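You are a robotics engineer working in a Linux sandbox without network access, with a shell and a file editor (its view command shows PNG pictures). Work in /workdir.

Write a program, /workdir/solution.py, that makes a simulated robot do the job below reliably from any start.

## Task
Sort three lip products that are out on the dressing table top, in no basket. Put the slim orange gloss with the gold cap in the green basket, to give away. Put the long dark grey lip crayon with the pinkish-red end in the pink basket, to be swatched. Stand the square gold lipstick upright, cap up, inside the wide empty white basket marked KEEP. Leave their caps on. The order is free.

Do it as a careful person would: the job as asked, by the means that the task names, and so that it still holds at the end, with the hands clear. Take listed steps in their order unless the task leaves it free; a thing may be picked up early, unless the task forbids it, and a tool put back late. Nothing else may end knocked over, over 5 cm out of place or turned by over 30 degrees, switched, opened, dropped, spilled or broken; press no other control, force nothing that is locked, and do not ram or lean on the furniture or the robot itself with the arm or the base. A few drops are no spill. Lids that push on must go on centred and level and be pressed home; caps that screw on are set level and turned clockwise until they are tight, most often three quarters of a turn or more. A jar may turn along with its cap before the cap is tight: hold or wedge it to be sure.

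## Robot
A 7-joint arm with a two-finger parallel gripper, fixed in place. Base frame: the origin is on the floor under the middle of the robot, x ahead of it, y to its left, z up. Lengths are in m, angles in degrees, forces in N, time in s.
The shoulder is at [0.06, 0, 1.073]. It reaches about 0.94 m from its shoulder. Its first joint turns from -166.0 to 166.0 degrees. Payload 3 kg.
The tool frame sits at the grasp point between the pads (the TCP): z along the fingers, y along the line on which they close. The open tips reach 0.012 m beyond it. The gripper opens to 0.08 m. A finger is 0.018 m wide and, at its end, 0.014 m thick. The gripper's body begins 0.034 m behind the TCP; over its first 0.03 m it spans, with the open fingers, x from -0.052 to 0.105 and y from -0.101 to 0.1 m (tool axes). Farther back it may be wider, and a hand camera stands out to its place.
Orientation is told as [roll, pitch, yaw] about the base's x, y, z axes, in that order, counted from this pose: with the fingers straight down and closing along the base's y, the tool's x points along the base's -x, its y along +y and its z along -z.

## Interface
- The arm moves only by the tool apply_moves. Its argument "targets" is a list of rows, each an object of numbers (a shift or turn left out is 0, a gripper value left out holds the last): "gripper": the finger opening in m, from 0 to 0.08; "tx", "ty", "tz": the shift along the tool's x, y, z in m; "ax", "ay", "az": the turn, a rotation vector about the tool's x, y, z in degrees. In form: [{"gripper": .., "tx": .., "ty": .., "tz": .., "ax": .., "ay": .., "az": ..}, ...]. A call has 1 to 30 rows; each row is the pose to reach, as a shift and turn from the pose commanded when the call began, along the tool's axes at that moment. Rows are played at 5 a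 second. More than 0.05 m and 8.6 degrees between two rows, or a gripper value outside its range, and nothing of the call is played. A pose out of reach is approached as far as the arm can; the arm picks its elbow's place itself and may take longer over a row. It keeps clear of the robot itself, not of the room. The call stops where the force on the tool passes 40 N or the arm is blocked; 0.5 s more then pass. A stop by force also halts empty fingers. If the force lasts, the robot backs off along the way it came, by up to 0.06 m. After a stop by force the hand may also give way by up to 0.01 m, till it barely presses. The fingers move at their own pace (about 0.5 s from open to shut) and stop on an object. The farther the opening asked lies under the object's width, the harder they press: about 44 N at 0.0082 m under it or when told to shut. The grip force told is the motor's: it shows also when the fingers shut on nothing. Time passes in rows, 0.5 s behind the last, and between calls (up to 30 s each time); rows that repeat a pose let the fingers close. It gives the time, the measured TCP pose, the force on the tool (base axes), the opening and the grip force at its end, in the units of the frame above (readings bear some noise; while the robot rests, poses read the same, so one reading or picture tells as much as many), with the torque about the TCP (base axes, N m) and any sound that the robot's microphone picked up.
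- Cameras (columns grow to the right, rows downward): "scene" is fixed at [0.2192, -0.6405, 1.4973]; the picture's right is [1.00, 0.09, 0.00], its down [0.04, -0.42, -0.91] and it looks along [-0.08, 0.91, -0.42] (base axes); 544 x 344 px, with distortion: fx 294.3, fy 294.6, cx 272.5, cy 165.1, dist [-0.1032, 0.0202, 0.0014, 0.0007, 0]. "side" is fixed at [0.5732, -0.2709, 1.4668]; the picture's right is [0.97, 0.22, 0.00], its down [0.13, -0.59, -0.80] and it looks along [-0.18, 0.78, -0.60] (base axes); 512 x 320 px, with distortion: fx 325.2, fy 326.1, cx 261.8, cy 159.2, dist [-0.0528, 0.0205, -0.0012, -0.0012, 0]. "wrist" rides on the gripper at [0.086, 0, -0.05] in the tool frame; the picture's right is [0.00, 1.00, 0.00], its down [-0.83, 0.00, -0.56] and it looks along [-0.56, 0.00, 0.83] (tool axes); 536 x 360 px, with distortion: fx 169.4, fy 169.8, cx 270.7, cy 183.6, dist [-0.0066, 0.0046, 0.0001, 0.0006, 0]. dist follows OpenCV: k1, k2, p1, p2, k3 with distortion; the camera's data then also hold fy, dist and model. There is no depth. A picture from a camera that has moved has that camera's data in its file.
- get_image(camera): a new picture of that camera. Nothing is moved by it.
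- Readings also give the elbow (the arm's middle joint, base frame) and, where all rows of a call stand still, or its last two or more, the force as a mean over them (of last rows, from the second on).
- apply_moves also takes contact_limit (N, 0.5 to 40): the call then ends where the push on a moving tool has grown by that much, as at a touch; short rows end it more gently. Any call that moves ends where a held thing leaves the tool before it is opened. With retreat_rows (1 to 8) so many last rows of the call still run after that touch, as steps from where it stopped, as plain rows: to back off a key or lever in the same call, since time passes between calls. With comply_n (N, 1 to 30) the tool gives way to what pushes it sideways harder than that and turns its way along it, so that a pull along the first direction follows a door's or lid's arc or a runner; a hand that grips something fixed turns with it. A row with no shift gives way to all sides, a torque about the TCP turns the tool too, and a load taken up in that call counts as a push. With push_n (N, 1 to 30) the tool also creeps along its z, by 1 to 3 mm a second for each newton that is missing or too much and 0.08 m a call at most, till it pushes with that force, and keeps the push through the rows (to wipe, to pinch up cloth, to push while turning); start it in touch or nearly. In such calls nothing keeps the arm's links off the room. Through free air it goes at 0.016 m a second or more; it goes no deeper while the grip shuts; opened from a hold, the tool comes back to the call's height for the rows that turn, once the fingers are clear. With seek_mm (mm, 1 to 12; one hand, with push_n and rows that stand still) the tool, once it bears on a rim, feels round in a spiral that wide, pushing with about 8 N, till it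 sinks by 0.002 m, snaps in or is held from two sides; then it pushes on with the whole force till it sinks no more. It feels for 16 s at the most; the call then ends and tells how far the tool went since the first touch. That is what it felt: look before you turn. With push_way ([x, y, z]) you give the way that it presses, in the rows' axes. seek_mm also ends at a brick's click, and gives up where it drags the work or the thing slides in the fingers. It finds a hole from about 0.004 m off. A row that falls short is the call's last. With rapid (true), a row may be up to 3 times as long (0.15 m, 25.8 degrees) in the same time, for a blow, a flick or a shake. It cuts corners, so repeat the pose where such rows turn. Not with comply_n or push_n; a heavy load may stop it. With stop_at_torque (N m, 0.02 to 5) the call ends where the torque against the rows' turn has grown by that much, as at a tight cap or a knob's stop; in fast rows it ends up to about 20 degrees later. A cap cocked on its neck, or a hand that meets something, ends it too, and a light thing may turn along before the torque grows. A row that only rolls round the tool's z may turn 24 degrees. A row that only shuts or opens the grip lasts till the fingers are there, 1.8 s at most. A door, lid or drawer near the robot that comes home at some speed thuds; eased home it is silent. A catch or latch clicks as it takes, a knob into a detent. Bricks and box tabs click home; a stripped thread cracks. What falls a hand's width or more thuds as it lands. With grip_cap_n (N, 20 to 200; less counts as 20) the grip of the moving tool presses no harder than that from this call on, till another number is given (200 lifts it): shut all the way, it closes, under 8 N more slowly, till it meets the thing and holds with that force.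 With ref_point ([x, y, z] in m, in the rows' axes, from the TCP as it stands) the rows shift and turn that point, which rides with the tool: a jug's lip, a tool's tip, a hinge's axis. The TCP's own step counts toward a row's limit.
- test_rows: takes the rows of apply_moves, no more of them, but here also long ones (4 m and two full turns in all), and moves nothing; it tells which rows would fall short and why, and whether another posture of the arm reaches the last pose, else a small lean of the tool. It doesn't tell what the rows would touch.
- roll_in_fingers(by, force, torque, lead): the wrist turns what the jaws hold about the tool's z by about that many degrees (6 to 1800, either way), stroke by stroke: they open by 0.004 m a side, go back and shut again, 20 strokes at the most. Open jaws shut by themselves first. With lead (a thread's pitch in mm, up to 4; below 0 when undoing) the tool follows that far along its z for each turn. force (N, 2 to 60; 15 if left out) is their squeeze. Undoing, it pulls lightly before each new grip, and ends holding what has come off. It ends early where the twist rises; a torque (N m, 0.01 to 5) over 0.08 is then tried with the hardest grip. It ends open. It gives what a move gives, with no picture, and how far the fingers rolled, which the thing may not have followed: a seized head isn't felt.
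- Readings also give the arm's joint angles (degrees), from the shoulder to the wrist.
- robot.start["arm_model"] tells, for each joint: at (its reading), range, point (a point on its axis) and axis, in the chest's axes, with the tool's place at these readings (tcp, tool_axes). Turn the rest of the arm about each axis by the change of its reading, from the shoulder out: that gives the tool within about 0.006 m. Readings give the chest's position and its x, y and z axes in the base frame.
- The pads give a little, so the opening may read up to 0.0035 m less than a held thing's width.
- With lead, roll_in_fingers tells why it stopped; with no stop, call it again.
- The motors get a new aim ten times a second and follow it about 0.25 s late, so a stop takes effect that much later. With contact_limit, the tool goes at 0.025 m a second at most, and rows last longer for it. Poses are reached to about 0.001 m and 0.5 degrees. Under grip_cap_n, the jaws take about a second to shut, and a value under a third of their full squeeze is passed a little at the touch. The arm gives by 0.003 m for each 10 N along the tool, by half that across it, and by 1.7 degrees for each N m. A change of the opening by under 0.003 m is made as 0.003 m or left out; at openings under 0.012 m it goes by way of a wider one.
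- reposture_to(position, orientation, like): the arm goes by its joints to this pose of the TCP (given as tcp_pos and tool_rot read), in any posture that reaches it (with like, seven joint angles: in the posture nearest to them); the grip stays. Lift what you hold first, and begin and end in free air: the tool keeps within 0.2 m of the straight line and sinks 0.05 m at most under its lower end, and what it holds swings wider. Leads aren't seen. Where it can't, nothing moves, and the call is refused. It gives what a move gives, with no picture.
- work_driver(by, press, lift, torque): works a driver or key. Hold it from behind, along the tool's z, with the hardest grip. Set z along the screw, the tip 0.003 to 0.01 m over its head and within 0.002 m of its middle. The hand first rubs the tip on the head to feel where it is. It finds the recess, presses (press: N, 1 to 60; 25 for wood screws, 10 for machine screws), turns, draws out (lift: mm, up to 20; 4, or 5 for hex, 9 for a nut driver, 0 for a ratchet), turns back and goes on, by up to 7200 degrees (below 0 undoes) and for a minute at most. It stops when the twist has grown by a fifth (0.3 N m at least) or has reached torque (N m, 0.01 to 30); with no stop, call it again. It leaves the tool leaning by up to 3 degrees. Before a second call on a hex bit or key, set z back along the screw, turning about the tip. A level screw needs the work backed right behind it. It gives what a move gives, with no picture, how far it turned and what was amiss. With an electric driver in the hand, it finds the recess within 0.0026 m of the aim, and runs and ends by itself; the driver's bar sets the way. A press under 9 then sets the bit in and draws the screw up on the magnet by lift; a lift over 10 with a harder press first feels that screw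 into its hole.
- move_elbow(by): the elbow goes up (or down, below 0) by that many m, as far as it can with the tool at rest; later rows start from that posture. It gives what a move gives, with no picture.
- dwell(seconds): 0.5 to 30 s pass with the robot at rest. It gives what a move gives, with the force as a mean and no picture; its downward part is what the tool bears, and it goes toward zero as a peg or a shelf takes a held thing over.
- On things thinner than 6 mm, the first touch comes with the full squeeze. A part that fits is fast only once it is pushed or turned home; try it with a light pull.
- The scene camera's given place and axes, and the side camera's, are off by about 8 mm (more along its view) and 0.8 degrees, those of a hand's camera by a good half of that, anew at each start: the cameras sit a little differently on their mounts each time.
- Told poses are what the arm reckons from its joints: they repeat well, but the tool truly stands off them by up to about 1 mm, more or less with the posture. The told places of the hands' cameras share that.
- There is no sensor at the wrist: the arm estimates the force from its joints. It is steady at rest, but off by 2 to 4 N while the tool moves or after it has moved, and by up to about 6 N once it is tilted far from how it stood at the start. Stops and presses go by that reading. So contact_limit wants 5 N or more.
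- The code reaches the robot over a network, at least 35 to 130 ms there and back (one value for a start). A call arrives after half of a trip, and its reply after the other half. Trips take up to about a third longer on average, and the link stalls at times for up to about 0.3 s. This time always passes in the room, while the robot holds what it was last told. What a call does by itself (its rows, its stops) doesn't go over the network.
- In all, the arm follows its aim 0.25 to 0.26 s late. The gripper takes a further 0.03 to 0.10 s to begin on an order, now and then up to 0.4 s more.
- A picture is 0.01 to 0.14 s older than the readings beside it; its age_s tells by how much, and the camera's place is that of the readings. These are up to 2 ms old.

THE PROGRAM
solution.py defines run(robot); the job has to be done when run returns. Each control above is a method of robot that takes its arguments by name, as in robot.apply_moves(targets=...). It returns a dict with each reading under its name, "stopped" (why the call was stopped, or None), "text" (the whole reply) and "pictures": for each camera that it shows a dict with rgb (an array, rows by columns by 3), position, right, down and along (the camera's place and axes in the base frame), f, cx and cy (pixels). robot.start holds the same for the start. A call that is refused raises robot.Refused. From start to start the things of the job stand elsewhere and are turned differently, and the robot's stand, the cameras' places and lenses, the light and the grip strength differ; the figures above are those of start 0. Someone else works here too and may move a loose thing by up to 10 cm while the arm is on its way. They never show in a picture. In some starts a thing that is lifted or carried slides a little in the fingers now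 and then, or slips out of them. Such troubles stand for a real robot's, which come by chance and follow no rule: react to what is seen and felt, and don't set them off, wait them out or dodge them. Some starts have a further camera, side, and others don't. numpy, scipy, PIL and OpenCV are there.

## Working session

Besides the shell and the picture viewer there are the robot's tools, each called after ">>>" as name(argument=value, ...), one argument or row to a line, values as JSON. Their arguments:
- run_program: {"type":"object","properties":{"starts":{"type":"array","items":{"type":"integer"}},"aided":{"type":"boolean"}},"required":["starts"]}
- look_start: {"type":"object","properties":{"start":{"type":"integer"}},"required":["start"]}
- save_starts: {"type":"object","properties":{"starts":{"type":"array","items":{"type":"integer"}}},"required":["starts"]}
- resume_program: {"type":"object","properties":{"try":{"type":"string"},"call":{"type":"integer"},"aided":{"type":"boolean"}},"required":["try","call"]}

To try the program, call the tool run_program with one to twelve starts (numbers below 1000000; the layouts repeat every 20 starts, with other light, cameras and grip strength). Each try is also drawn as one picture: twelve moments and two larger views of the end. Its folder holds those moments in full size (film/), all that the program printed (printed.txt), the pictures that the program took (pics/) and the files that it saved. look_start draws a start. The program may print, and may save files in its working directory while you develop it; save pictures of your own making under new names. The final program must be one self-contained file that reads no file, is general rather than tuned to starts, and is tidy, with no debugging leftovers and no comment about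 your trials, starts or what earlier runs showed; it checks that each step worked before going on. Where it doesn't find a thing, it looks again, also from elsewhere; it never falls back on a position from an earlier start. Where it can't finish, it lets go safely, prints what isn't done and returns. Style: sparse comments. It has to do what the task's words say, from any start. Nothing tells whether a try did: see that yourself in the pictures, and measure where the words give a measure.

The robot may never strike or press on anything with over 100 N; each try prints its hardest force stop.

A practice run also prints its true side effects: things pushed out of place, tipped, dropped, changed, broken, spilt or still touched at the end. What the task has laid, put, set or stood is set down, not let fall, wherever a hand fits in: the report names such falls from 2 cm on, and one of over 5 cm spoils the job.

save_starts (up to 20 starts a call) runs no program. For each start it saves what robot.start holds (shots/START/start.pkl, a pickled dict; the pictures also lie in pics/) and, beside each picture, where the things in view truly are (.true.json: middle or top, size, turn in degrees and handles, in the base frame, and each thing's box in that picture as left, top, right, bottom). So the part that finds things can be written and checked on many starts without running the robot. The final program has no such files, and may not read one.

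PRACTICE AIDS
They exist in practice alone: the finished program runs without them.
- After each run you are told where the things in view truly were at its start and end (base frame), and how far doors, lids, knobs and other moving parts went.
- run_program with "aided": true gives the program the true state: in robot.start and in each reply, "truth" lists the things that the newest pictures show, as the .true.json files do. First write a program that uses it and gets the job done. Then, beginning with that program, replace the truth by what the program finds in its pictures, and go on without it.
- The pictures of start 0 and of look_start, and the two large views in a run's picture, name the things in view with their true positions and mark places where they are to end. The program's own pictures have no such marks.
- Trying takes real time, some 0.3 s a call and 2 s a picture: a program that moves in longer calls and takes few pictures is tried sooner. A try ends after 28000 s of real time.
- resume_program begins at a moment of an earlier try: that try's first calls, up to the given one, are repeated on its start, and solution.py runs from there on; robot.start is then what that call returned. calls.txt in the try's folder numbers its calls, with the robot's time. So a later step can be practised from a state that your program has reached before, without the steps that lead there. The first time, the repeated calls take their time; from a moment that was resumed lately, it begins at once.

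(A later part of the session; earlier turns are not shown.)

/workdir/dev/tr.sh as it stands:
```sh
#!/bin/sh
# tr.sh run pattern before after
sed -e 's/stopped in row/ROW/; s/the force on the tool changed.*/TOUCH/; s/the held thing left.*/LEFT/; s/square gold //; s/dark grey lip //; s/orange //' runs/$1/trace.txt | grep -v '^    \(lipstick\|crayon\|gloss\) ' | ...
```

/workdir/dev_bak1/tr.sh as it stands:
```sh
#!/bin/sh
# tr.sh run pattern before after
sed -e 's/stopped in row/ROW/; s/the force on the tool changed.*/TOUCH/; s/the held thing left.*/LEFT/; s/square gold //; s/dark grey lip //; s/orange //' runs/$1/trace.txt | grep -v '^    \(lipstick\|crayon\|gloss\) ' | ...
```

>>> run_program(
  starts=[66,60,75,87,88],
  aided=true,
)

```text
start 66: the program ran to its end; ended at 102 s after 47 calls; force stops 0; side effects: gold lipstick was dropped, not set down; picture: runs/019_start66/film.png
truly, at the start (base frame, m): lip gloss middle [0.259, 0.583, 0.757], turned -47.0 degrees; give away basket top [0.661, 0.268, 0.752], turned 18.0 degrees; lip crayon middle [0.346, 0.529, 0.757], turned -45.0 degrees; to swatch basket top [0.093, 0.677, 0.752], turned 119.0 degrees; square lipstick middle [0.389, 0.431, 0.765], turned -45.0 degrees; keep basket top [0.529, 0.6, 0.752], turned -45.0 degrees; square lipstick cap middle [0.389, 0.431, 0.809], turned -45.0 degrees; lip crayon cap middle [0.373, 0.557, 0.757], turned -45.0 degrees; lip gloss wand cap middle [0.274, 0.596, 0.757], turned -47.0 degrees; keep basket middle [0.529, 0.6, 0.778], turned -45.0 degrees; give away basket middle [0.661, 0.268, 0.778], turned 18.0 degrees
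truly, at the end (base frame, m): lip gloss middle [0.259, 0.583, 0.757], turned -47.0 degrees; give away basket top [0.661, 0.268, 0.752], turned 18.0 degrees; lip crayon middle [0.346, 0.529, 0.757], turned -45.0 degrees; to swatch basket top [0.093, 0.677, 0.752], turned 119.0 degrees; square lipstick middle [0.529, 0.577, 0.768], turned -50.0 degrees; keep basket top [0.529, 0.6, 0.752], turned -45.0 degrees; square lipstick cap middle [0.529, 0.577, 0.811], turned -50.0 degrees; lip crayon cap middle [0.373, 0.557, 0.757], turned -45.0 degrees; give away basket middle [0.661, 0.268, 0.778], turned 18.0 degrees; keep basket middle [0.529, 0.6, 0.778], turned -45.0 degrees; lip gloss wand cap middle [0.274, 0.596, 0.757], turned -47.0 degrees
truly, parts that move: lipstick carton flap turns from 0 (shut) to 170 (open) degrees: -0 at the start, -0 to -0 on the way, -0 at the end; lipstick carton flap turns from 0 (shut) to 170 (open) degrees: -0 at the start, -0 to -0 on the way, -0 at the end; parcel scale tare button slides from 0 (shut) to 2 (open) mm: -0 at the start, -0 to -0 on the way, -0 at the end; cooler door turns from 0 (shut) to 115 (open) degrees: 0 at the start, 0 to 0 on the way, 0 at the end; right unit top drawer slides from 0 (shut) to 400 (open) mm: 0 at the start, 0 to 0 on the way, 0 at the end; make-up remover spray trigger turns from 0 (shut) to 20 (open) degrees: -0 at the start, -0 to -0 on the way, -0 at the end
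The square gold lipstick: the arm did not reach its pose.  cpu 40

start 60: the program ran to its end; ended at 182 s after 85 calls; force stops 0; side effects: none; picture: runs/019_start60/film.png
truly, at the start (base frame, m): lip gloss middle [0.259, 0.653, 0.757], turned -47.0 degrees; give away basket top [0.696, 0.327, 0.752], turned 19.0 degrees; lip crayon middle [0.345, 0.6, 0.757], turned -45.0 degrees; to swatch basket top [-0.019, 0.881, 0.752], turned 120.0 degrees; square lipstick middle [0.389, 0.502, 0.765], turned -45.0 degrees; keep basket top [0.529, 0.671, 0.752], turned -45.0 degrees
truly, at the end (base frame, m): lip gloss middle [0.259, 0.653, 0.757], turned -47.0 degrees; give away basket top [0.696, 0.327, 0.752], turned 19.0 degrees; lip crayon middle [0.345, 0.6, 0.757], turned -45.0 degrees; to swatch basket top [-0.019, 0.881, 0.752], turned 120.0 degrees; square lipstick middle [0.517, 0.696, 0.768], turned -163.0 degrees; keep basket top [0.532, 0.674, 0.752], turned -44.0 degrees; give away basket middle [0.696, 0.327, 0.778], turned 19.0 degrees; lip crayon cap middle [0.373, 0.628, 0.757], turned -45.0 degrees; square lipstick cap middle [0.517, 0.696, 0.811], turned -163.0 degrees; keep basket middle [0.532, 0.674, 0.778], turned -44.0 degrees
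truly, parts that move: lipstick carton flap turns from 0 (shut) to 170 (open) degrees: -0 at the start, -0 to -0 on the way, -0 at the end; lipstick carton flap turns from 0 (shut) to 170 (open) degrees: -0 at the start, -0 to -0 on the way, -0 at the end; parcel scale tare button slides from 0 (shut) to 2 (open) mm: -0 at the start, -0 to -0 on the way, -0 at the end; cooler door turns from 0 (shut) to 115 (open) degrees: 0 at the start, 0 to 0 on the way, 0 at the end; right unit top drawer slides from 0 (shut) to 400 (open) mm: 0 at the start, 0 to 0 on the way, 0 at the end; lipstick carton flap turns from 0 (shut) to 170 (open) degrees: -0 at the start, -0 to -0 on the way, -0 at the end; make-up remover spray trigger turns from 0 (shut) to 20 (open) degrees: -0 at the start, -0 to -0 on the way, -0 at the end
The square gold lipstick: TEST drop at 0.2.
The square gold lipstick: as it is held, it can't be set down in its basket.  cpu 64

start 75: the program ran to its end; ended at 297 s after 133 calls; force stops 0; side effects: none; picture: runs/019_start75/film.png
truly, at the start (base frame, m): lip gloss middle [0.259, 0.583, 0.757], turned -47.0 degrees; give away basket top [0.503, 0.279, 0.752], turned -97.0 degrees; lip crayon middle [0.346, 0.529, 0.757], turned -45.0 degrees; to swatch basket top [0.095, 0.682, 0.752], turned -23.0 degrees; square lipstick middle [0.389, 0.431, 0.765], turned -45.0 degrees; keep basket top [0.529, 0.6, 0.752], turned -45.0 degrees; square lipstick cap middle [0.389, 0.431, 0.809], turned -45.0 degrees; give away basket middle [0.503, 0.279, 0.778], turned -97.0 degrees; lip crayon cap middle [0.373, 0.557, 0.757], turned -45.0 degrees
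truly, at the end (base frame, m): lip gloss middle [0.259, 0.583, 0.757], turned -47.0 degrees; give away basket top [0.503, 0.279, 0.752], turned -97.0 degrees; lip crayon middle [0.341, 0.535, 0.757], turned -48.0 degrees; to swatch basket top [0.095, 0.682, 0.752], turned -23.0 degrees; square lipstick middle [0.528, 0.6, 0.768], turned -135.0 degrees; keep basket top [0.529, 0.6, 0.752], turned -45.0 degrees; give away basket middle [0.503, 0.279, 0.778], turned -97.0 degrees; square lipstick cap middle [0.528, 0.6, 0.811], turned -135.0 degrees; lip crayon cap middle [0.37, 0.561, 0.757], turned -48.0 degrees; keep basket middle [0.529, 0.6, 0.778], turned -45.0 degrees; lip gloss wand cap middle [0.274, 0.596, 0.757], turned -47.0 degrees
truly, parts that move: cooler door turns from 0 (shut) to 115 (open) degrees: 0 at the start, 0 to 0 on the way, 0 at the end; right unit top drawer slides from 0 (shut) to 400 (open) mm: 0 at the start, 0 to 0 on the way, 0 at the end; parcel scale tare button slides from 0 (shut) to 2 (open) mm: -0 at the start, -0 to -0 on the way, -0 at the end; lipstick carton flap turns from 0 (shut) to 170 (open) degrees: -0 at the start, -0 to -0 on the way, -0 at the end; lipstick carton flap turns from 0 (shut) to 170 (open) degrees: -0 at the start, -0 to -0 on the way, -0 at the end; lipstick carton flap turns from 0 (shut) to 170 (open) degrees: -0 at the start, -0 to -0 on the way, -0 at the end; lipstick twist barrel turns from 0 (shut) to 360 (open) degrees: -0 at the start, -0 to -0 on the way, -0 at the end; lipstick twist barrel turns from 0 (shut) to 360 (open) degrees: -0 at the start, -0 to -0 on the way, -0 at the end
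The square gold lipstick: TEST drop at 0.0.
The square gold lipstick: as it is held, it can't be set down in its basket.
The square gold lipstick: stopped in row 4: the held thing left the tool; the commanded pose is now the measured one.
The square gold lipstick: as it is held, it can't be set down in its basket.  cpu 80

start 87: the program ran to its end; ended at 200 s after 91 calls; force stops 0; side effects: none; picture: runs/019_start87/film.png
truly, at the start (base frame, m): lip gloss middle [0.259, 0.583, 0.757], turned -47.0 degrees; give away basket top [0.625, 0.264, 0.752], turned 8.0 degrees; lip crayon middle [0.346, 0.529, 0.757], turned -45.0 degrees; to swatch basket top [0.059, 0.727, 0.752], turned 25.0 degrees; square lipstick middle [0.389, 0.431, 0.765], turned -45.0 degrees; keep basket top [0.529, 0.6, 0.752], turned -45.0 degrees; give away basket middle [0.625, 0.264, 0.778], turned 8.0 degrees; square lipstick cap middle [0.389, 0.431, 0.809], turned -45.0 degrees
truly, at the end (base frame, m): lip gloss middle [0.259, 0.583, 0.757], turned -47.0 degrees; give away basket top [0.625, 0.264, 0.752], turned 8.0 degrees; lip crayon middle [0.346, 0.529, 0.757], turned -45.0 degrees; to swatch basket top [0.059, 0.727, 0.752], turned 25.0 degrees; square lipstick middle [0.529, 0.602, 0.768], turned 45.0 degrees; keep basket top [0.529, 0.601, 0.752], turned -45.0 degrees; give away basket middle [0.625, 0.264, 0.778], turned 8.0 degrees; lip crayon cap middle [0.373, 0.557, 0.757], turned -45.0 degrees; square lipstick cap middle [0.529, 0.602, 0.811], turned 45.0 degrees; keep basket middle [0.529, 0.601, 0.778], turned -45.0 degrees; lip gloss wand cap middle [0.274, 0.596, 0.757], turned -47.0 degrees
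truly, parts that move: cooler door turns from 0 (shut) to 115 (open) degrees: 0 at the start, 0 to 0 on the way, 0 at the end; right unit top drawer slides from 0 (shut) to 400 (open) mm: 0 at the start, 0 to 0 on the way, 0 at the end; parcel scale tare button slides from 0 (shut) to 2 (open) mm: -0 at the start, -0 to -0 on the way, -0 at the end; lipstick carton flap turns from 0 (shut) to 170 (open) degrees: -0 at the start, -0 to -0 on the way, -0 at the end; lipstick carton flap turns from 0 (shut) to 170 (open) degrees: -0 at the start, -0 to -0 on the way, -0 at the end; lipstick twist barrel turns from 0 (shut) to 360 (open) degrees: -0 at the start, -0 to -0 on the way, -0 at the end; lipstick twist barrel turns from 0 (shut) to 360 (open) degrees: -0 at the start, -0 to -0 on the way, -0 at the end; lipstick twist barrel turns from 0 (shut) to 360 (open) degrees: -0 at the start, -0 to -0 on the way, -0 at the end
The square gold lipstick: TEST drop at 1.0.
The square gold lipstick: as it is held, it can't be set down in its basket.  cpu 64

start 88: the program ran to its end; ended at 140 s after 70 calls; force stops 0; side effects: none; picture: runs/019_start88/film.png
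truly, at the start (base frame, m): lip gloss middle [0.33, 0.653, 0.757], turned -47.0 degrees; give away basket top [0.643, 0.333, 0.752], turned -39.0 degrees; lip crayon middle [0.416, 0.6, 0.757], turned -45.0 degrees; to swatch basket top [0.131, 0.829, 0.752], turned 112.0 degrees; square lipstick middle [0.46, 0.502, 0.765], turned -45.0 degrees; keep basket top [0.6, 0.67, 0.752], turned -45.0 degrees; give away basket middle [0.643, 0.333, 0.778], turned -39.0 degrees
truly, at the end (base frame, m): lip gloss middle [0.33, 0.653, 0.757], turned -47.0 degrees; give away basket top [0.643, 0.333, 0.752], turned -39.0 degrees; lip crayon middle [0.416, 0.6, 0.757], turned -45.0 degrees; to swatch basket top [0.131, 0.829, 0.752], turned 112.0 degrees; square lipstick middle [0.571, 0.639, 0.768], turned -120.0 degrees; keep basket top [0.6, 0.67, 0.752], turned -45.0 degrees; give away basket middle [0.643, 0.333, 0.778], turned -39.0 degrees; square lipstick cap middle [0.571, 0.639, 0.811], turned -120.0 degrees; lip crayon cap middle [0.444, 0.628, 0.757], turned -45.0 degrees; lip gloss wand cap middle [0.345, 0.667, 0.757], turned -47.0 degrees
truly, parts that move: cooler door turns from 0 (shut) to 115 (open) degrees: 0 at the start, 0 to 0 on the way, 0 at the end; right unit top drawer slides from 0 (shut) to 400 (open) mm: 0 at the start, 0 to 0 on the way, 0 at the end; parcel scale tare button slides from 0 (shut) to 2 (open) mm: -0 at the start, -0 to -0 on the way, -0 at the end; lipstick carton flap turns from 0 (shut) to 170 (open) degrees: -0 at the start, -0 to -0 on the way, -0 at the end; lipstick carton flap turns from 0 (shut) to 170 (open) degrees: -0 at the start, -0 to -0 on the way, -0 at the end; lipstick carton flap turns from 0 (shut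) to 170 (open) degrees: -0 at the start, -0 to -0 on the way, -0 at the end; make-up remover spray trigger turns from 0 (shut) to 20 (open) degrees: -0 at the start, -0 to -0 on the way, -0 at the end
The square gold lipstick: TEST drop at 0.0.  cpu 51
```

```bash
cd /workdir; dev/tr.sh 019_start66 'did not reach' 6 18 | cut -c1-125
```

```text
26 apply 13 5 t=71.4 [0.3892, 0.4332, 0.8119] [-0.2, 0.1, 132.8] F [0.4, 0.0, 0.4] w 0.0521  
27 apply 1  t=72.5 [0.3892, 0.4331, 0.8119] [-0.2, 0.1, 132.8] F [0.5, 0.0, 0.5] w 0.0192  
28 apply 4  t=74.0 [0.3882, 0.4327, 0.9223] [-0.2, 0.1, 132.8] F [0.1, -0.8, -1.3] w 0.0192  
29 apply 8  t=76.9 [0.5271, 0.5977, 0.9215] [10.1, 13.4, 133.9] F [1.1, -0.7, 0.0] w 0.0192  
30 apply 1  t=78.6 [0.5273, 0.5974, 0.921] [10.2, 13.3, 134.0] F [2.2, 0.3, -0.7] w 0.0599  
31 apply 2  t=79.4 [0.5272, 0.5972, 0.921] [10.2, 13.3, 134.0] F [2.2, 0.3, -0.8] w 0.0599  SHORT
The lipstick: the arm did not reach its pose.
>> recover lipstick
>> let_go 
32 apply 1  t=80.4 [0.5272, 0.5972, 0.921] [10.2, 13.3, 134.0] F [2.1, 0.3, -0.6] w 0.0718  
>> relocate lipstick
33 apply 1  t=81.3 [0.5272, 0.5972, 0.921] [10.2, 13.3, 134.0] F [2.1, 0.2, -0.7] w 0.0798  
34 apply 8  t=83.5 [0.5184, 0.5814, 0.9101] [0.3, 0.0, 96.8] F [-0.6, 0.6, -0.4] w 0.0798  
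  TRUE square lipstick [0.529, 0.577, 0.768] -50.0 0
36 picture 7
37 apply 11  t=87.7 [0.5189, 0.58, 0.91] [0.3, -0.4, 21.4] F [0.9, 0.2, -0.8] w 0.0798  
39 picture 8
>> relocate lipstick
40 apply 1  t=91.3 [0.5189, 0.58, 0.91] [0.3, -0.4, 21.6] F [0.8, 0.2, -0.7] w 0.0798  
41 apply 1  t=92.1 [0.5279, 0.5733, 0.9096] [-0.1, 0.1, 20.6] F [0.8, 0.5, 0.4] w 0.0798  
43 picture 9
44 apply 11  t=96.3 [0.5288, 0.574, 0.9098] [-0.1, 0.2, 95.7] F [1.1, 0.9, -1.1] w 0.0798  
46 picture 10
    confirm white 0.67 [0.0012 0.0876]
47 apply 10  t=101.9 [0.4143, 0.3518, 1.049] [0.1, -0.1, 45.1] F [1.3, -0.8, -0.1] w 0.0798  
```

```bash
cd /workdir && cat dev/build.sh && dev/build.sh final && wc solution.py && sed -n 1,330p solution.py
```

```text
#!/bin/sh
# build.sh dev|final
cd /workdir
if [ "$1" = final ]; then
  cat dev/p1_head.py dev/p2_see.py dev/p3_plan.py dev/p4_act.py | grep -v 'TRACE' > solution.py
else
  cat dev/p1_head.py dev/p2_see.py dev/p3_plan.py dev/p4_act.py dev/debug.py > solution.py
fi
python3 -c "import solution" && wc -l solution.py
1043 solution.py
 1043  6411 52664 solution.py
"""Sorts three lip products into their baskets, guided by the wrist camera."""
from contextlib import suppress
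from dataclasses import dataclass, replace
from functools import partial
from itertools import product

import cv2
import numpy as np
from scipy import ndimage
from scipy.optimize import least_squares, minimize
from scipy.spatial import ConvexHull
from scipy.spatial.transform import Rotation

UP = np.array([0.0, 0.0, 1.0])
TOOL_DOWN = np.diag([-1.0, 1.0, -1.0])
USUAL_TABLE_HEIGHT = 0.75
RIM_HEIGHT, RIM_RADIUS, FLOOR, TAPER = 0.053, 0.003, 0.002, 0.008
RIM_HALF_SIZE = {"green": (0.1245, 0.0385), "pink": (0.1245, 0.0385), "white": (0.125, 0.085)}
TIP, PALM = 0.0125, -0.0338
SHOULDER, WRIST_REACH = np.array([0.06, 0.0, 1.073]), 0.716
GENTLE_FALL, MAX_FALL = 0.019, 0.04
TRAVEL_HEIGHT, GRIP_FORCE, TRIES = 0.11, 30, 9


@dataclass(frozen=True)
class Product:
    """A product's x axis points to its cap; its colour changes at `split`, and `clear` of its base has none."""
    name: str
    basket: str
    length: float
    radius: float
    split: float
    colours: tuple
    upright: bool = False
    clear: float = 0.0


LIPSTICK = Product("square gold lipstick", "white", 0.086, 0.010, -0.012, ("gold", "gold"), True)
CRAYON = Product("dark grey lip crayon", "pink", 0.122, 0.007, -0.035, ("red", "dark"))
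GLOSS = Product("orange gloss", "green", 0.0985, 0.0075, 0.02, ("orange", "tan"), clear=0.005)
PRODUCTS = (LIPSTICK, CRAYON, GLOSS)


def turn(axis, degrees):
    angles = np.asarray(degrees, float)[..., None] * np.eye(3)["xyz".index(axis)]
    return Rotation.from_rotvec(angles, degrees=True).as_matrix()


def pose(position, rotation=np.eye(3)):
    position, rotation = np.asarray(position, float), np.asarray(rotation, float)
    out = np.zeros(np.broadcast_shapes(position.shape[:-1], rotation.shape[:-2]) + (4, 4))
    out[..., :3, :3], out[..., :3, 3], out[..., 3, 3] = rotation, position, 1
    return out


def shifted(poses, shift):
    return pose(poses[..., :3, 3] + shift, poses[..., :3, :3])


def apply(poses, points):
    return points @ np.swapaxes(poses[..., :3, :3], -1, -2) + poses[..., None, :3, 3]


def heading(vector):
    return np.degrees(np.arctan2(vector[..., 1], vector[..., 0]))


def gap(a, b):
    """How far two poses are apart, in metres and degrees."""
    angle = Rotation.from_matrix(a[:3, :3].T @ b[:3, :3]).magnitude()
    return np.linalg.norm(a[:3, 3] - b[:3, 3]), np.degrees(angle)


def corners(*sections):
    """Corners of a convex solid given by rectangles (x0, x1, y0, y1, z)."""
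    return np.array([(x, y, s[4]) for s in sections for x in s[:2] for y in s[2:4]])


def hand_parts(opening):
    """Convex parts of the hand in the tool frame: two fingers, palm, plug, camera and wrist."""
    y = opening / 2
    finger = corners((-0.009, 0.009, y, y + 0.014, TIP), (-0.0105, 0.0105, y, y + 0.0263, -0.024),
                     (-0.0105, 0.0105, y, y + 0.0263, PALM))
    palm = corners((-0.0175, 0.0175, -0.097, 0.097, PALM), (-0.022, 0.022, -0.104, 0.104, -0.045),
                   (-0.032, 0.032, -0.104, 0.104, -0.095), (-0.032, 0.032, -0.104, 0.104, -0.126))
    plug = corners((-0.053, -0.02, -0.018, 0.018, -0.045), (-0.053, -0.02, -0.018, 0.018, -0.085))
    camera = corners((0.08, 0.106, -0.017, 0.017, -0.044), (0.03, 0.118, -0.017, 0.017, -0.09))
    wrist = corners((-0.05, 0.05, -0.05, 0.05, -0.126), (-0.11, 0.11, -0.06, 0.06, -0.16),
                    (-0.143, 0.143, -0.06, 0.06, -0.195), (-0.143, 0.143, -0.06, 0.06, -0.25))
    return [finger, finger * [1, -1, 1], palm, plug, camera, wrist]


def outline(item, start=None, end=None, grow=0.0):
    """Corners of a product, or of a stretch of it, in its own frame."""
    angles = np.radians(np.arange(15, 360, 30))
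    ring = np.c_[np.cos(angles), np.sin(angles)]
    flat = 0.75 * item.radius * item.upright
    ring = flat * np.sign(ring) + (item.radius + grow - flat) * ring / ring.max()
    ends = (-item.length / 2 - grow if start is None else start, item.length / 2 + grow if end is None else end)
    return np.c_[np.repeat(ends, len(ring)), np.tile(ring, (2, 1))]


def resting(item, level, tilt):
    """Pose of a product at the origin, on a surface at `level`, with its cap's end raised by `tilt`."""
    axes = turn("y", -tilt)
    return pose([0, 0, level + np.abs(axes[2]) @ [item.length / 2, 0, item.radius]], axes)


def stands(place):
    return place[2, 0] > 0.97


def rim_points(colour, spacing, inset=0.0):
    """Points along a basket's rim, in the basket's frame, with their outward normals."""
    half = RIM_HALF_SIZE[colour]
    points, normals = [], []
    for axis, sign in product((0, 1), (-1, 1)):
        span = half[1 - axis] - inset
        for along in np.linspace(-span, span, int(2 * span / spacing) + 2):
            normal = sign * np.eye(3)[axis]
            points.append(normal * half[axis] + along * np.eye(3)[1 - axis] + RIM_HEIGHT * UP)
            normals.append(normal)
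    return np.array(points), np.array(normals)


def inside(colour, basket, points, margin=0.0):
    local = (points - basket[:3, 3]) @ basket[:3, :3]
    return (np.abs(local[..., :2]) < np.array(RIM_HALF_SIZE[colour]) - margin).all(-1)


# ---------------------------------------------------------------- seeing

COLOUR_TESTS = {
    "red": lambda light, r, b: (r - 0.38, b + 0.15),
    "dark": lambda light, r, b: (0.3 * (-0.85 - light), 0.2 - r, b + 0.16),
    "orange": lambda light, r, b: (r - 0.25, -0.11 - b, b + 0.55),
    "warm": lambda light, r, b: (r - b - 0.13,),
    "tan": lambda light, r, b: (0.29 - r, 1.5 * (-0.12 - b), b + 0.46, 0.3 * (light + 1.1)),
    "gold": lambda light, r, b: (-0.21 - b, 0.42 - r, -0.9 * b - r - 0.06),
    "green": lambda light, r, b: (3 * (-(r + b) / 2 - 0.028), b + 0.2, 0.03 - r),
    "pink": lambda light, r, b: (2 * (r - 0.075), 0.35 - r, 2 * (b + 0.07), 0.3 * (light + 0.8)),
    "pale": lambda light, r, b: (0.3 * (light + 0.85), 0.27 - r, b + 0.16),
    "bare": lambda light, r, b: (0.3 * (light + 0.45), 2 * (0.07 - abs(r)), 2 * (0.07 - abs(b))),
}


def sample(image, pixels, outside=0.0):
    """Bilinear values of a one-channel image at (x, y) pixels."""
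    return ndimage.map_coordinates(image, [pixels[..., 1], pixels[..., 0]], order=1, cval=outside)


class View:
    """One wrist picture, with the tool's pose and the finger opening at which it was taken."""

    def __init__(self, picture, tool, opening):
        self.tool, self.opening = tool, opening
        self.log = np.log(cv2.GaussianBlur(picture["rgb"].astype("f4"), (0, 0), 0.6) + 4)
        self.focal = np.array([picture["f"], picture.get("fy", picture["f"])])
        self.centre = np.array([picture["cx"], picture["cy"]]) - 0.5
        self.dist = np.array(picture.get("dist", np.zeros(5)), float)
        axes = Rotation.from_matrix(np.c_[picture["right"], picture["down"], picture["along"]])
        self.camera = self.told = pose(picture["position"], axes.as_matrix())
        self.maps = {}

    def correct(self, mount):
        self.camera = self.told @ pose(mount[:3], Rotation.from_rotvec(mount[3:]).as_matrix())

    def develop(self, mount, cast, baskets):
        """Masks the hand and expresses the colours relative to the table top."""
        self.correct(mount)
        self.baskets = baskets
        self.seen = np.ones(self.log.shape[:2], "f4")
        for part in hand_parts(self.opening)[:3]:
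            self.hide(apply(self.tool, part[part[:, 2] > -0.05]), 2)
        light = self.log.mean(2)
        self.colour = (light - np.percentile(light[self.seen > 0], 75),
                       self.log[..., 0] - self.log[..., 1] - cast[0], self.log[..., 2] - self.log[..., 1] - cast[1])
        return self

    def hide(self, points, border):
        hull = cv2.convexHull(self.project(points).round().astype("i4"))
        cv2.fillConvexPoly(self.seen, hull, 0)
        cv2.polylines(self.seen, [hull], True, 0, 2 * border)
        self.maps.clear()

    def walled(self, points):
        """The share of the points that the walls of known baskets hide."""
        sight, shares = self.camera[:3, 3] - points, np.linspace(0, 1, 5)[:, None, None]
        hidden = np.zeros(len(points), bool)
        for colour, basket in self.baskets.items():
            to_rim = np.maximum(basket[2, 3] + RIM_HEIGHT - points[:, 2:], 0) / sight[:, 2:]
            outer, inner = (inside(colour, basket, points + shares * to_rim * sight, TAPER * (1 - shares) + side * shares)
                            for side in (-RIM_RADIUS, RIM_RADIUS))
            hidden |= outer.any(0) & ~inner.all(0)
        return hidden.mean()

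    def project(self, points):
        local = (points - self.camera[:3, 3]) @ self.camera[:3, :3]
        flat = np.clip(local[..., :2] / np.maximum(local[..., 2:], 1e-3), -2.5, 2.5)
        k1, k2, p1, p2, k3 = self.dist
        square = (flat ** 2).sum(-1, keepdims=True)
        gain = 1 + square * (k1 + square * (k2 + square * k3)) + 2 * (flat @ [p2, p1])[..., None]
        return (flat * gain + square * [p2, p1]) * self.focal + self.centre

    def point_at(self, pixel, height):
        """Where the ray through a pixel meets a level plane."""
        flat = cv2.undistortPoints(((pixel - self.centre) / self.focal).reshape(1, 1, 2), np.eye(3), self.dist)
        ray = self.camera[:3, :3] @ np.append(flat, 1)
        return self.camera[:3, 3] + ray * (height - self.camera[2, 3]) / min(ray[2], -1e-3)

    def shade(self, name):
        """From 1 where a pixel has that colour to -1 where it has not; 0 where the hand hides it."""
        if name == "any":
            return self.seen
        if name not in self.maps:
            margin = np.min(COLOUR_TESTS[name](*self.colour), 0)
            self.maps[name] = np.clip(margin / 0.07, -1, 1) * self.seen
        return self.maps[name]

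    def integrate(self, names, points):
        """The area of a convex solid's silhouette, followed by the sums of shades over it."""
        hull = cv2.convexHull(self.project(points).astype("f4"))[:, 0].astype(float)
        (x0, y0), (x1, y1) = hull.T, np.roll(hull, 1, 0).T
        step = np.ptp(y0) / 48
        rows = y0.min() + step * (np.arange(48) + 0.5)
        share = (rows[:, None] - y0) / np.where(y1 == y0, 1e-9, y1 - y0)
        cross, hit = x0 + share * (x1 - x0), (share >= 0) & (share <= 1)
        span = np.array([np.where(hit, cross, x0.max()).min(1), np.where(hit, cross, x0.min()).max(1)])
        pixels = np.stack([np.clip(span + 0.5, 0, self.seen.shape[1]), np.tile(rows, (2, 1))], -1)
        sums = [np.diff(span, axis=0).sum()]
        for name in names:
            if ("sum", name) not in self.maps:
                self.maps["sum", name] = np.pad(np.cumsum(self.shade(name), 1), ((0, 0), (1, 0)))
            sums.append(np.diff(sample(self.maps["sum", name], pixels), axis=0).sum())
        return np.array(sums) * step


def calibrate(views):
    """The camera's offset on its mount, from the dark finger pads, and the table's colour cast."""
    light = [view.log.mean(2) for view in views]
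    steady = np.exp(np.max([image - np.percentile(image, 75) for image in light], 0))
    steady = cv2.GaussianBlur(steady, (0, 0), 0.7)
    y = views[0].opening / 2 + 0.0047
    pads = np.array([[0.0, -y, 0.003], [0.0, y, 0.003]])
    found = []
    for x, y in views[0].project(apply(views[0].tool, pads)).astype(int):
        window = np.zeros(steady.shape, bool)
        window[max(y - 50, 0):y + 50, max(x - 50, 0):x + 50] = True
        dark, bright = np.percentile(steady[window], [3, 60])
        blobs = ndimage.label(ndimage.binary_opening(window & (steady < 0.62 * dark + 0.38 * bright), iterations=3))[0]
        blob = blobs == 1 + np.argmax(np.bincount(blobs.ravel(), minlength=2)[1:])
        found.append(ndimage.center_of_mass(ndimage.binary_fill_holes(blob))[::-1])
    spread = np.array([0.004, 0.004, 0.009, 0.007, 0.007, 0.007])

    def misfit(mount):
        for view in views:
            view.correct(mount)
        error = np.mean([view.project(apply(view.tool, pads)) for view in views], 0) - found
        return np.append(error / 0.5, mount / spread)

    mount = least_squares(misfit, np.zeros(6), x_scale=spread).x
    tints = []
    for view, image in zip(views, light):
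        table = (image > np.percentile(image, 60)) & (view.develop(mount, (0, 0), {}).seen > 0)
        tints.append(np.c_[view.colour[1][table], view.colour[2][table]])
    return mount, np.median(np.vstack(tints), 0)


def climb(score, start, steps, tolerance=0.02):
    """Local maximum of a score, as (value, parameters)."""
    start, steps = np.asarray(start, float), np.asarray(steps, float)
    simplex = np.vstack([np.zeros(len(steps)), np.eye(len(steps))])
    best = minimize(lambda x: -score(start + x * steps), simplex[0], method="Nelder-Mead",
                    options={"initial_simplex": simplex, "xatol": tolerance, "fatol": np.inf, "maxfev": 400})
    return -best.fun, start + best.x * steps


def evidence(item, place, views, grow=0.0):
    """Per view, in pixels: the product's silhouette, its unhidden part, and the votes for its colours."""
    end = item.length / 2 + grow
    base, cap = (apply(place, outline(item, *stretch, grow - item.clear / 4))
                 for stretch in ((item.clear - end, item.split), (item.split, end)))
    sums = []
    for view in views:
        cap_nearer = place[:3, 0] @ (view.camera[:3, 3] - place[:3, 3]) > item.split
        near, far = item.colours[::-1] if cap_nearer else item.colours
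        sums.append(view.integrate(("any", far), np.vstack([base, cap])))
        if near != far:
            _, gained, lost = view.integrate((near, far), cap if cap_nearer else base)
            sums[-1][2] += gained - lost
    return np.array(sums).T


def likeness(item, place, views):
    """How well the pictures show the product's colours where it would be: -1 to 1."""
    area, seen, votes = evidence(item, place, views)
    surface = apply(place, np.vstack(np.linspace(*np.split(outline(item), 2), 8)))
    walled = seen * [view.walled(surface) for view in views]
    seen, votes = seen - walled, np.minimum(votes + walled, seen - walled)
    weights = (seen > 0.25 * area) / np.maximum(area, 1)
    return votes @ weights / max(seen @ weights, 0.6)


def fit_product(item, placed, start, steps, views, spread=np.inf):
    """Best parameters of the pose `placed(parameters)`; `spread` ties them to the start.

    Blur makes a coloured patch look thinner than its thing, so the thickness is fitted along.
    """
    start = np.asarray(start, float)
    area, seen, _ = evidence(item, placed(start), views)
    trust = np.sqrt(np.abs(seen))
    weights = trust / np.maximum(area, 1) / max(trust.sum(), 1)

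    def score(t):
        votes = evidence(item, placed(t[:-1]), views, t[-1])[2]
        return votes @ weights - np.sum(((t[:-1] - start) / spread) ** 2) - (t[-1] / 0.01) ** 2

    best = np.append(start, 0)
    for scale in (1, 0.4):
        best = climb(score, best, scale * np.append(steps, 0.0005), 0.05)[1]
    return best[:-1]


def openness(item, place, views):
    """How much of the product's surroundings is pale, like the table or an empty basket: -1 to 1."""
    rings = sum(view.integrate(("any", "pale"), apply(place, outline(item, grow=0.02)))
                - view.integrate(("any", "pale"), apply(place, outline(item, grow=0.004))) for view in views)
    return rings[2] / max(rings[1], 1.0)
```

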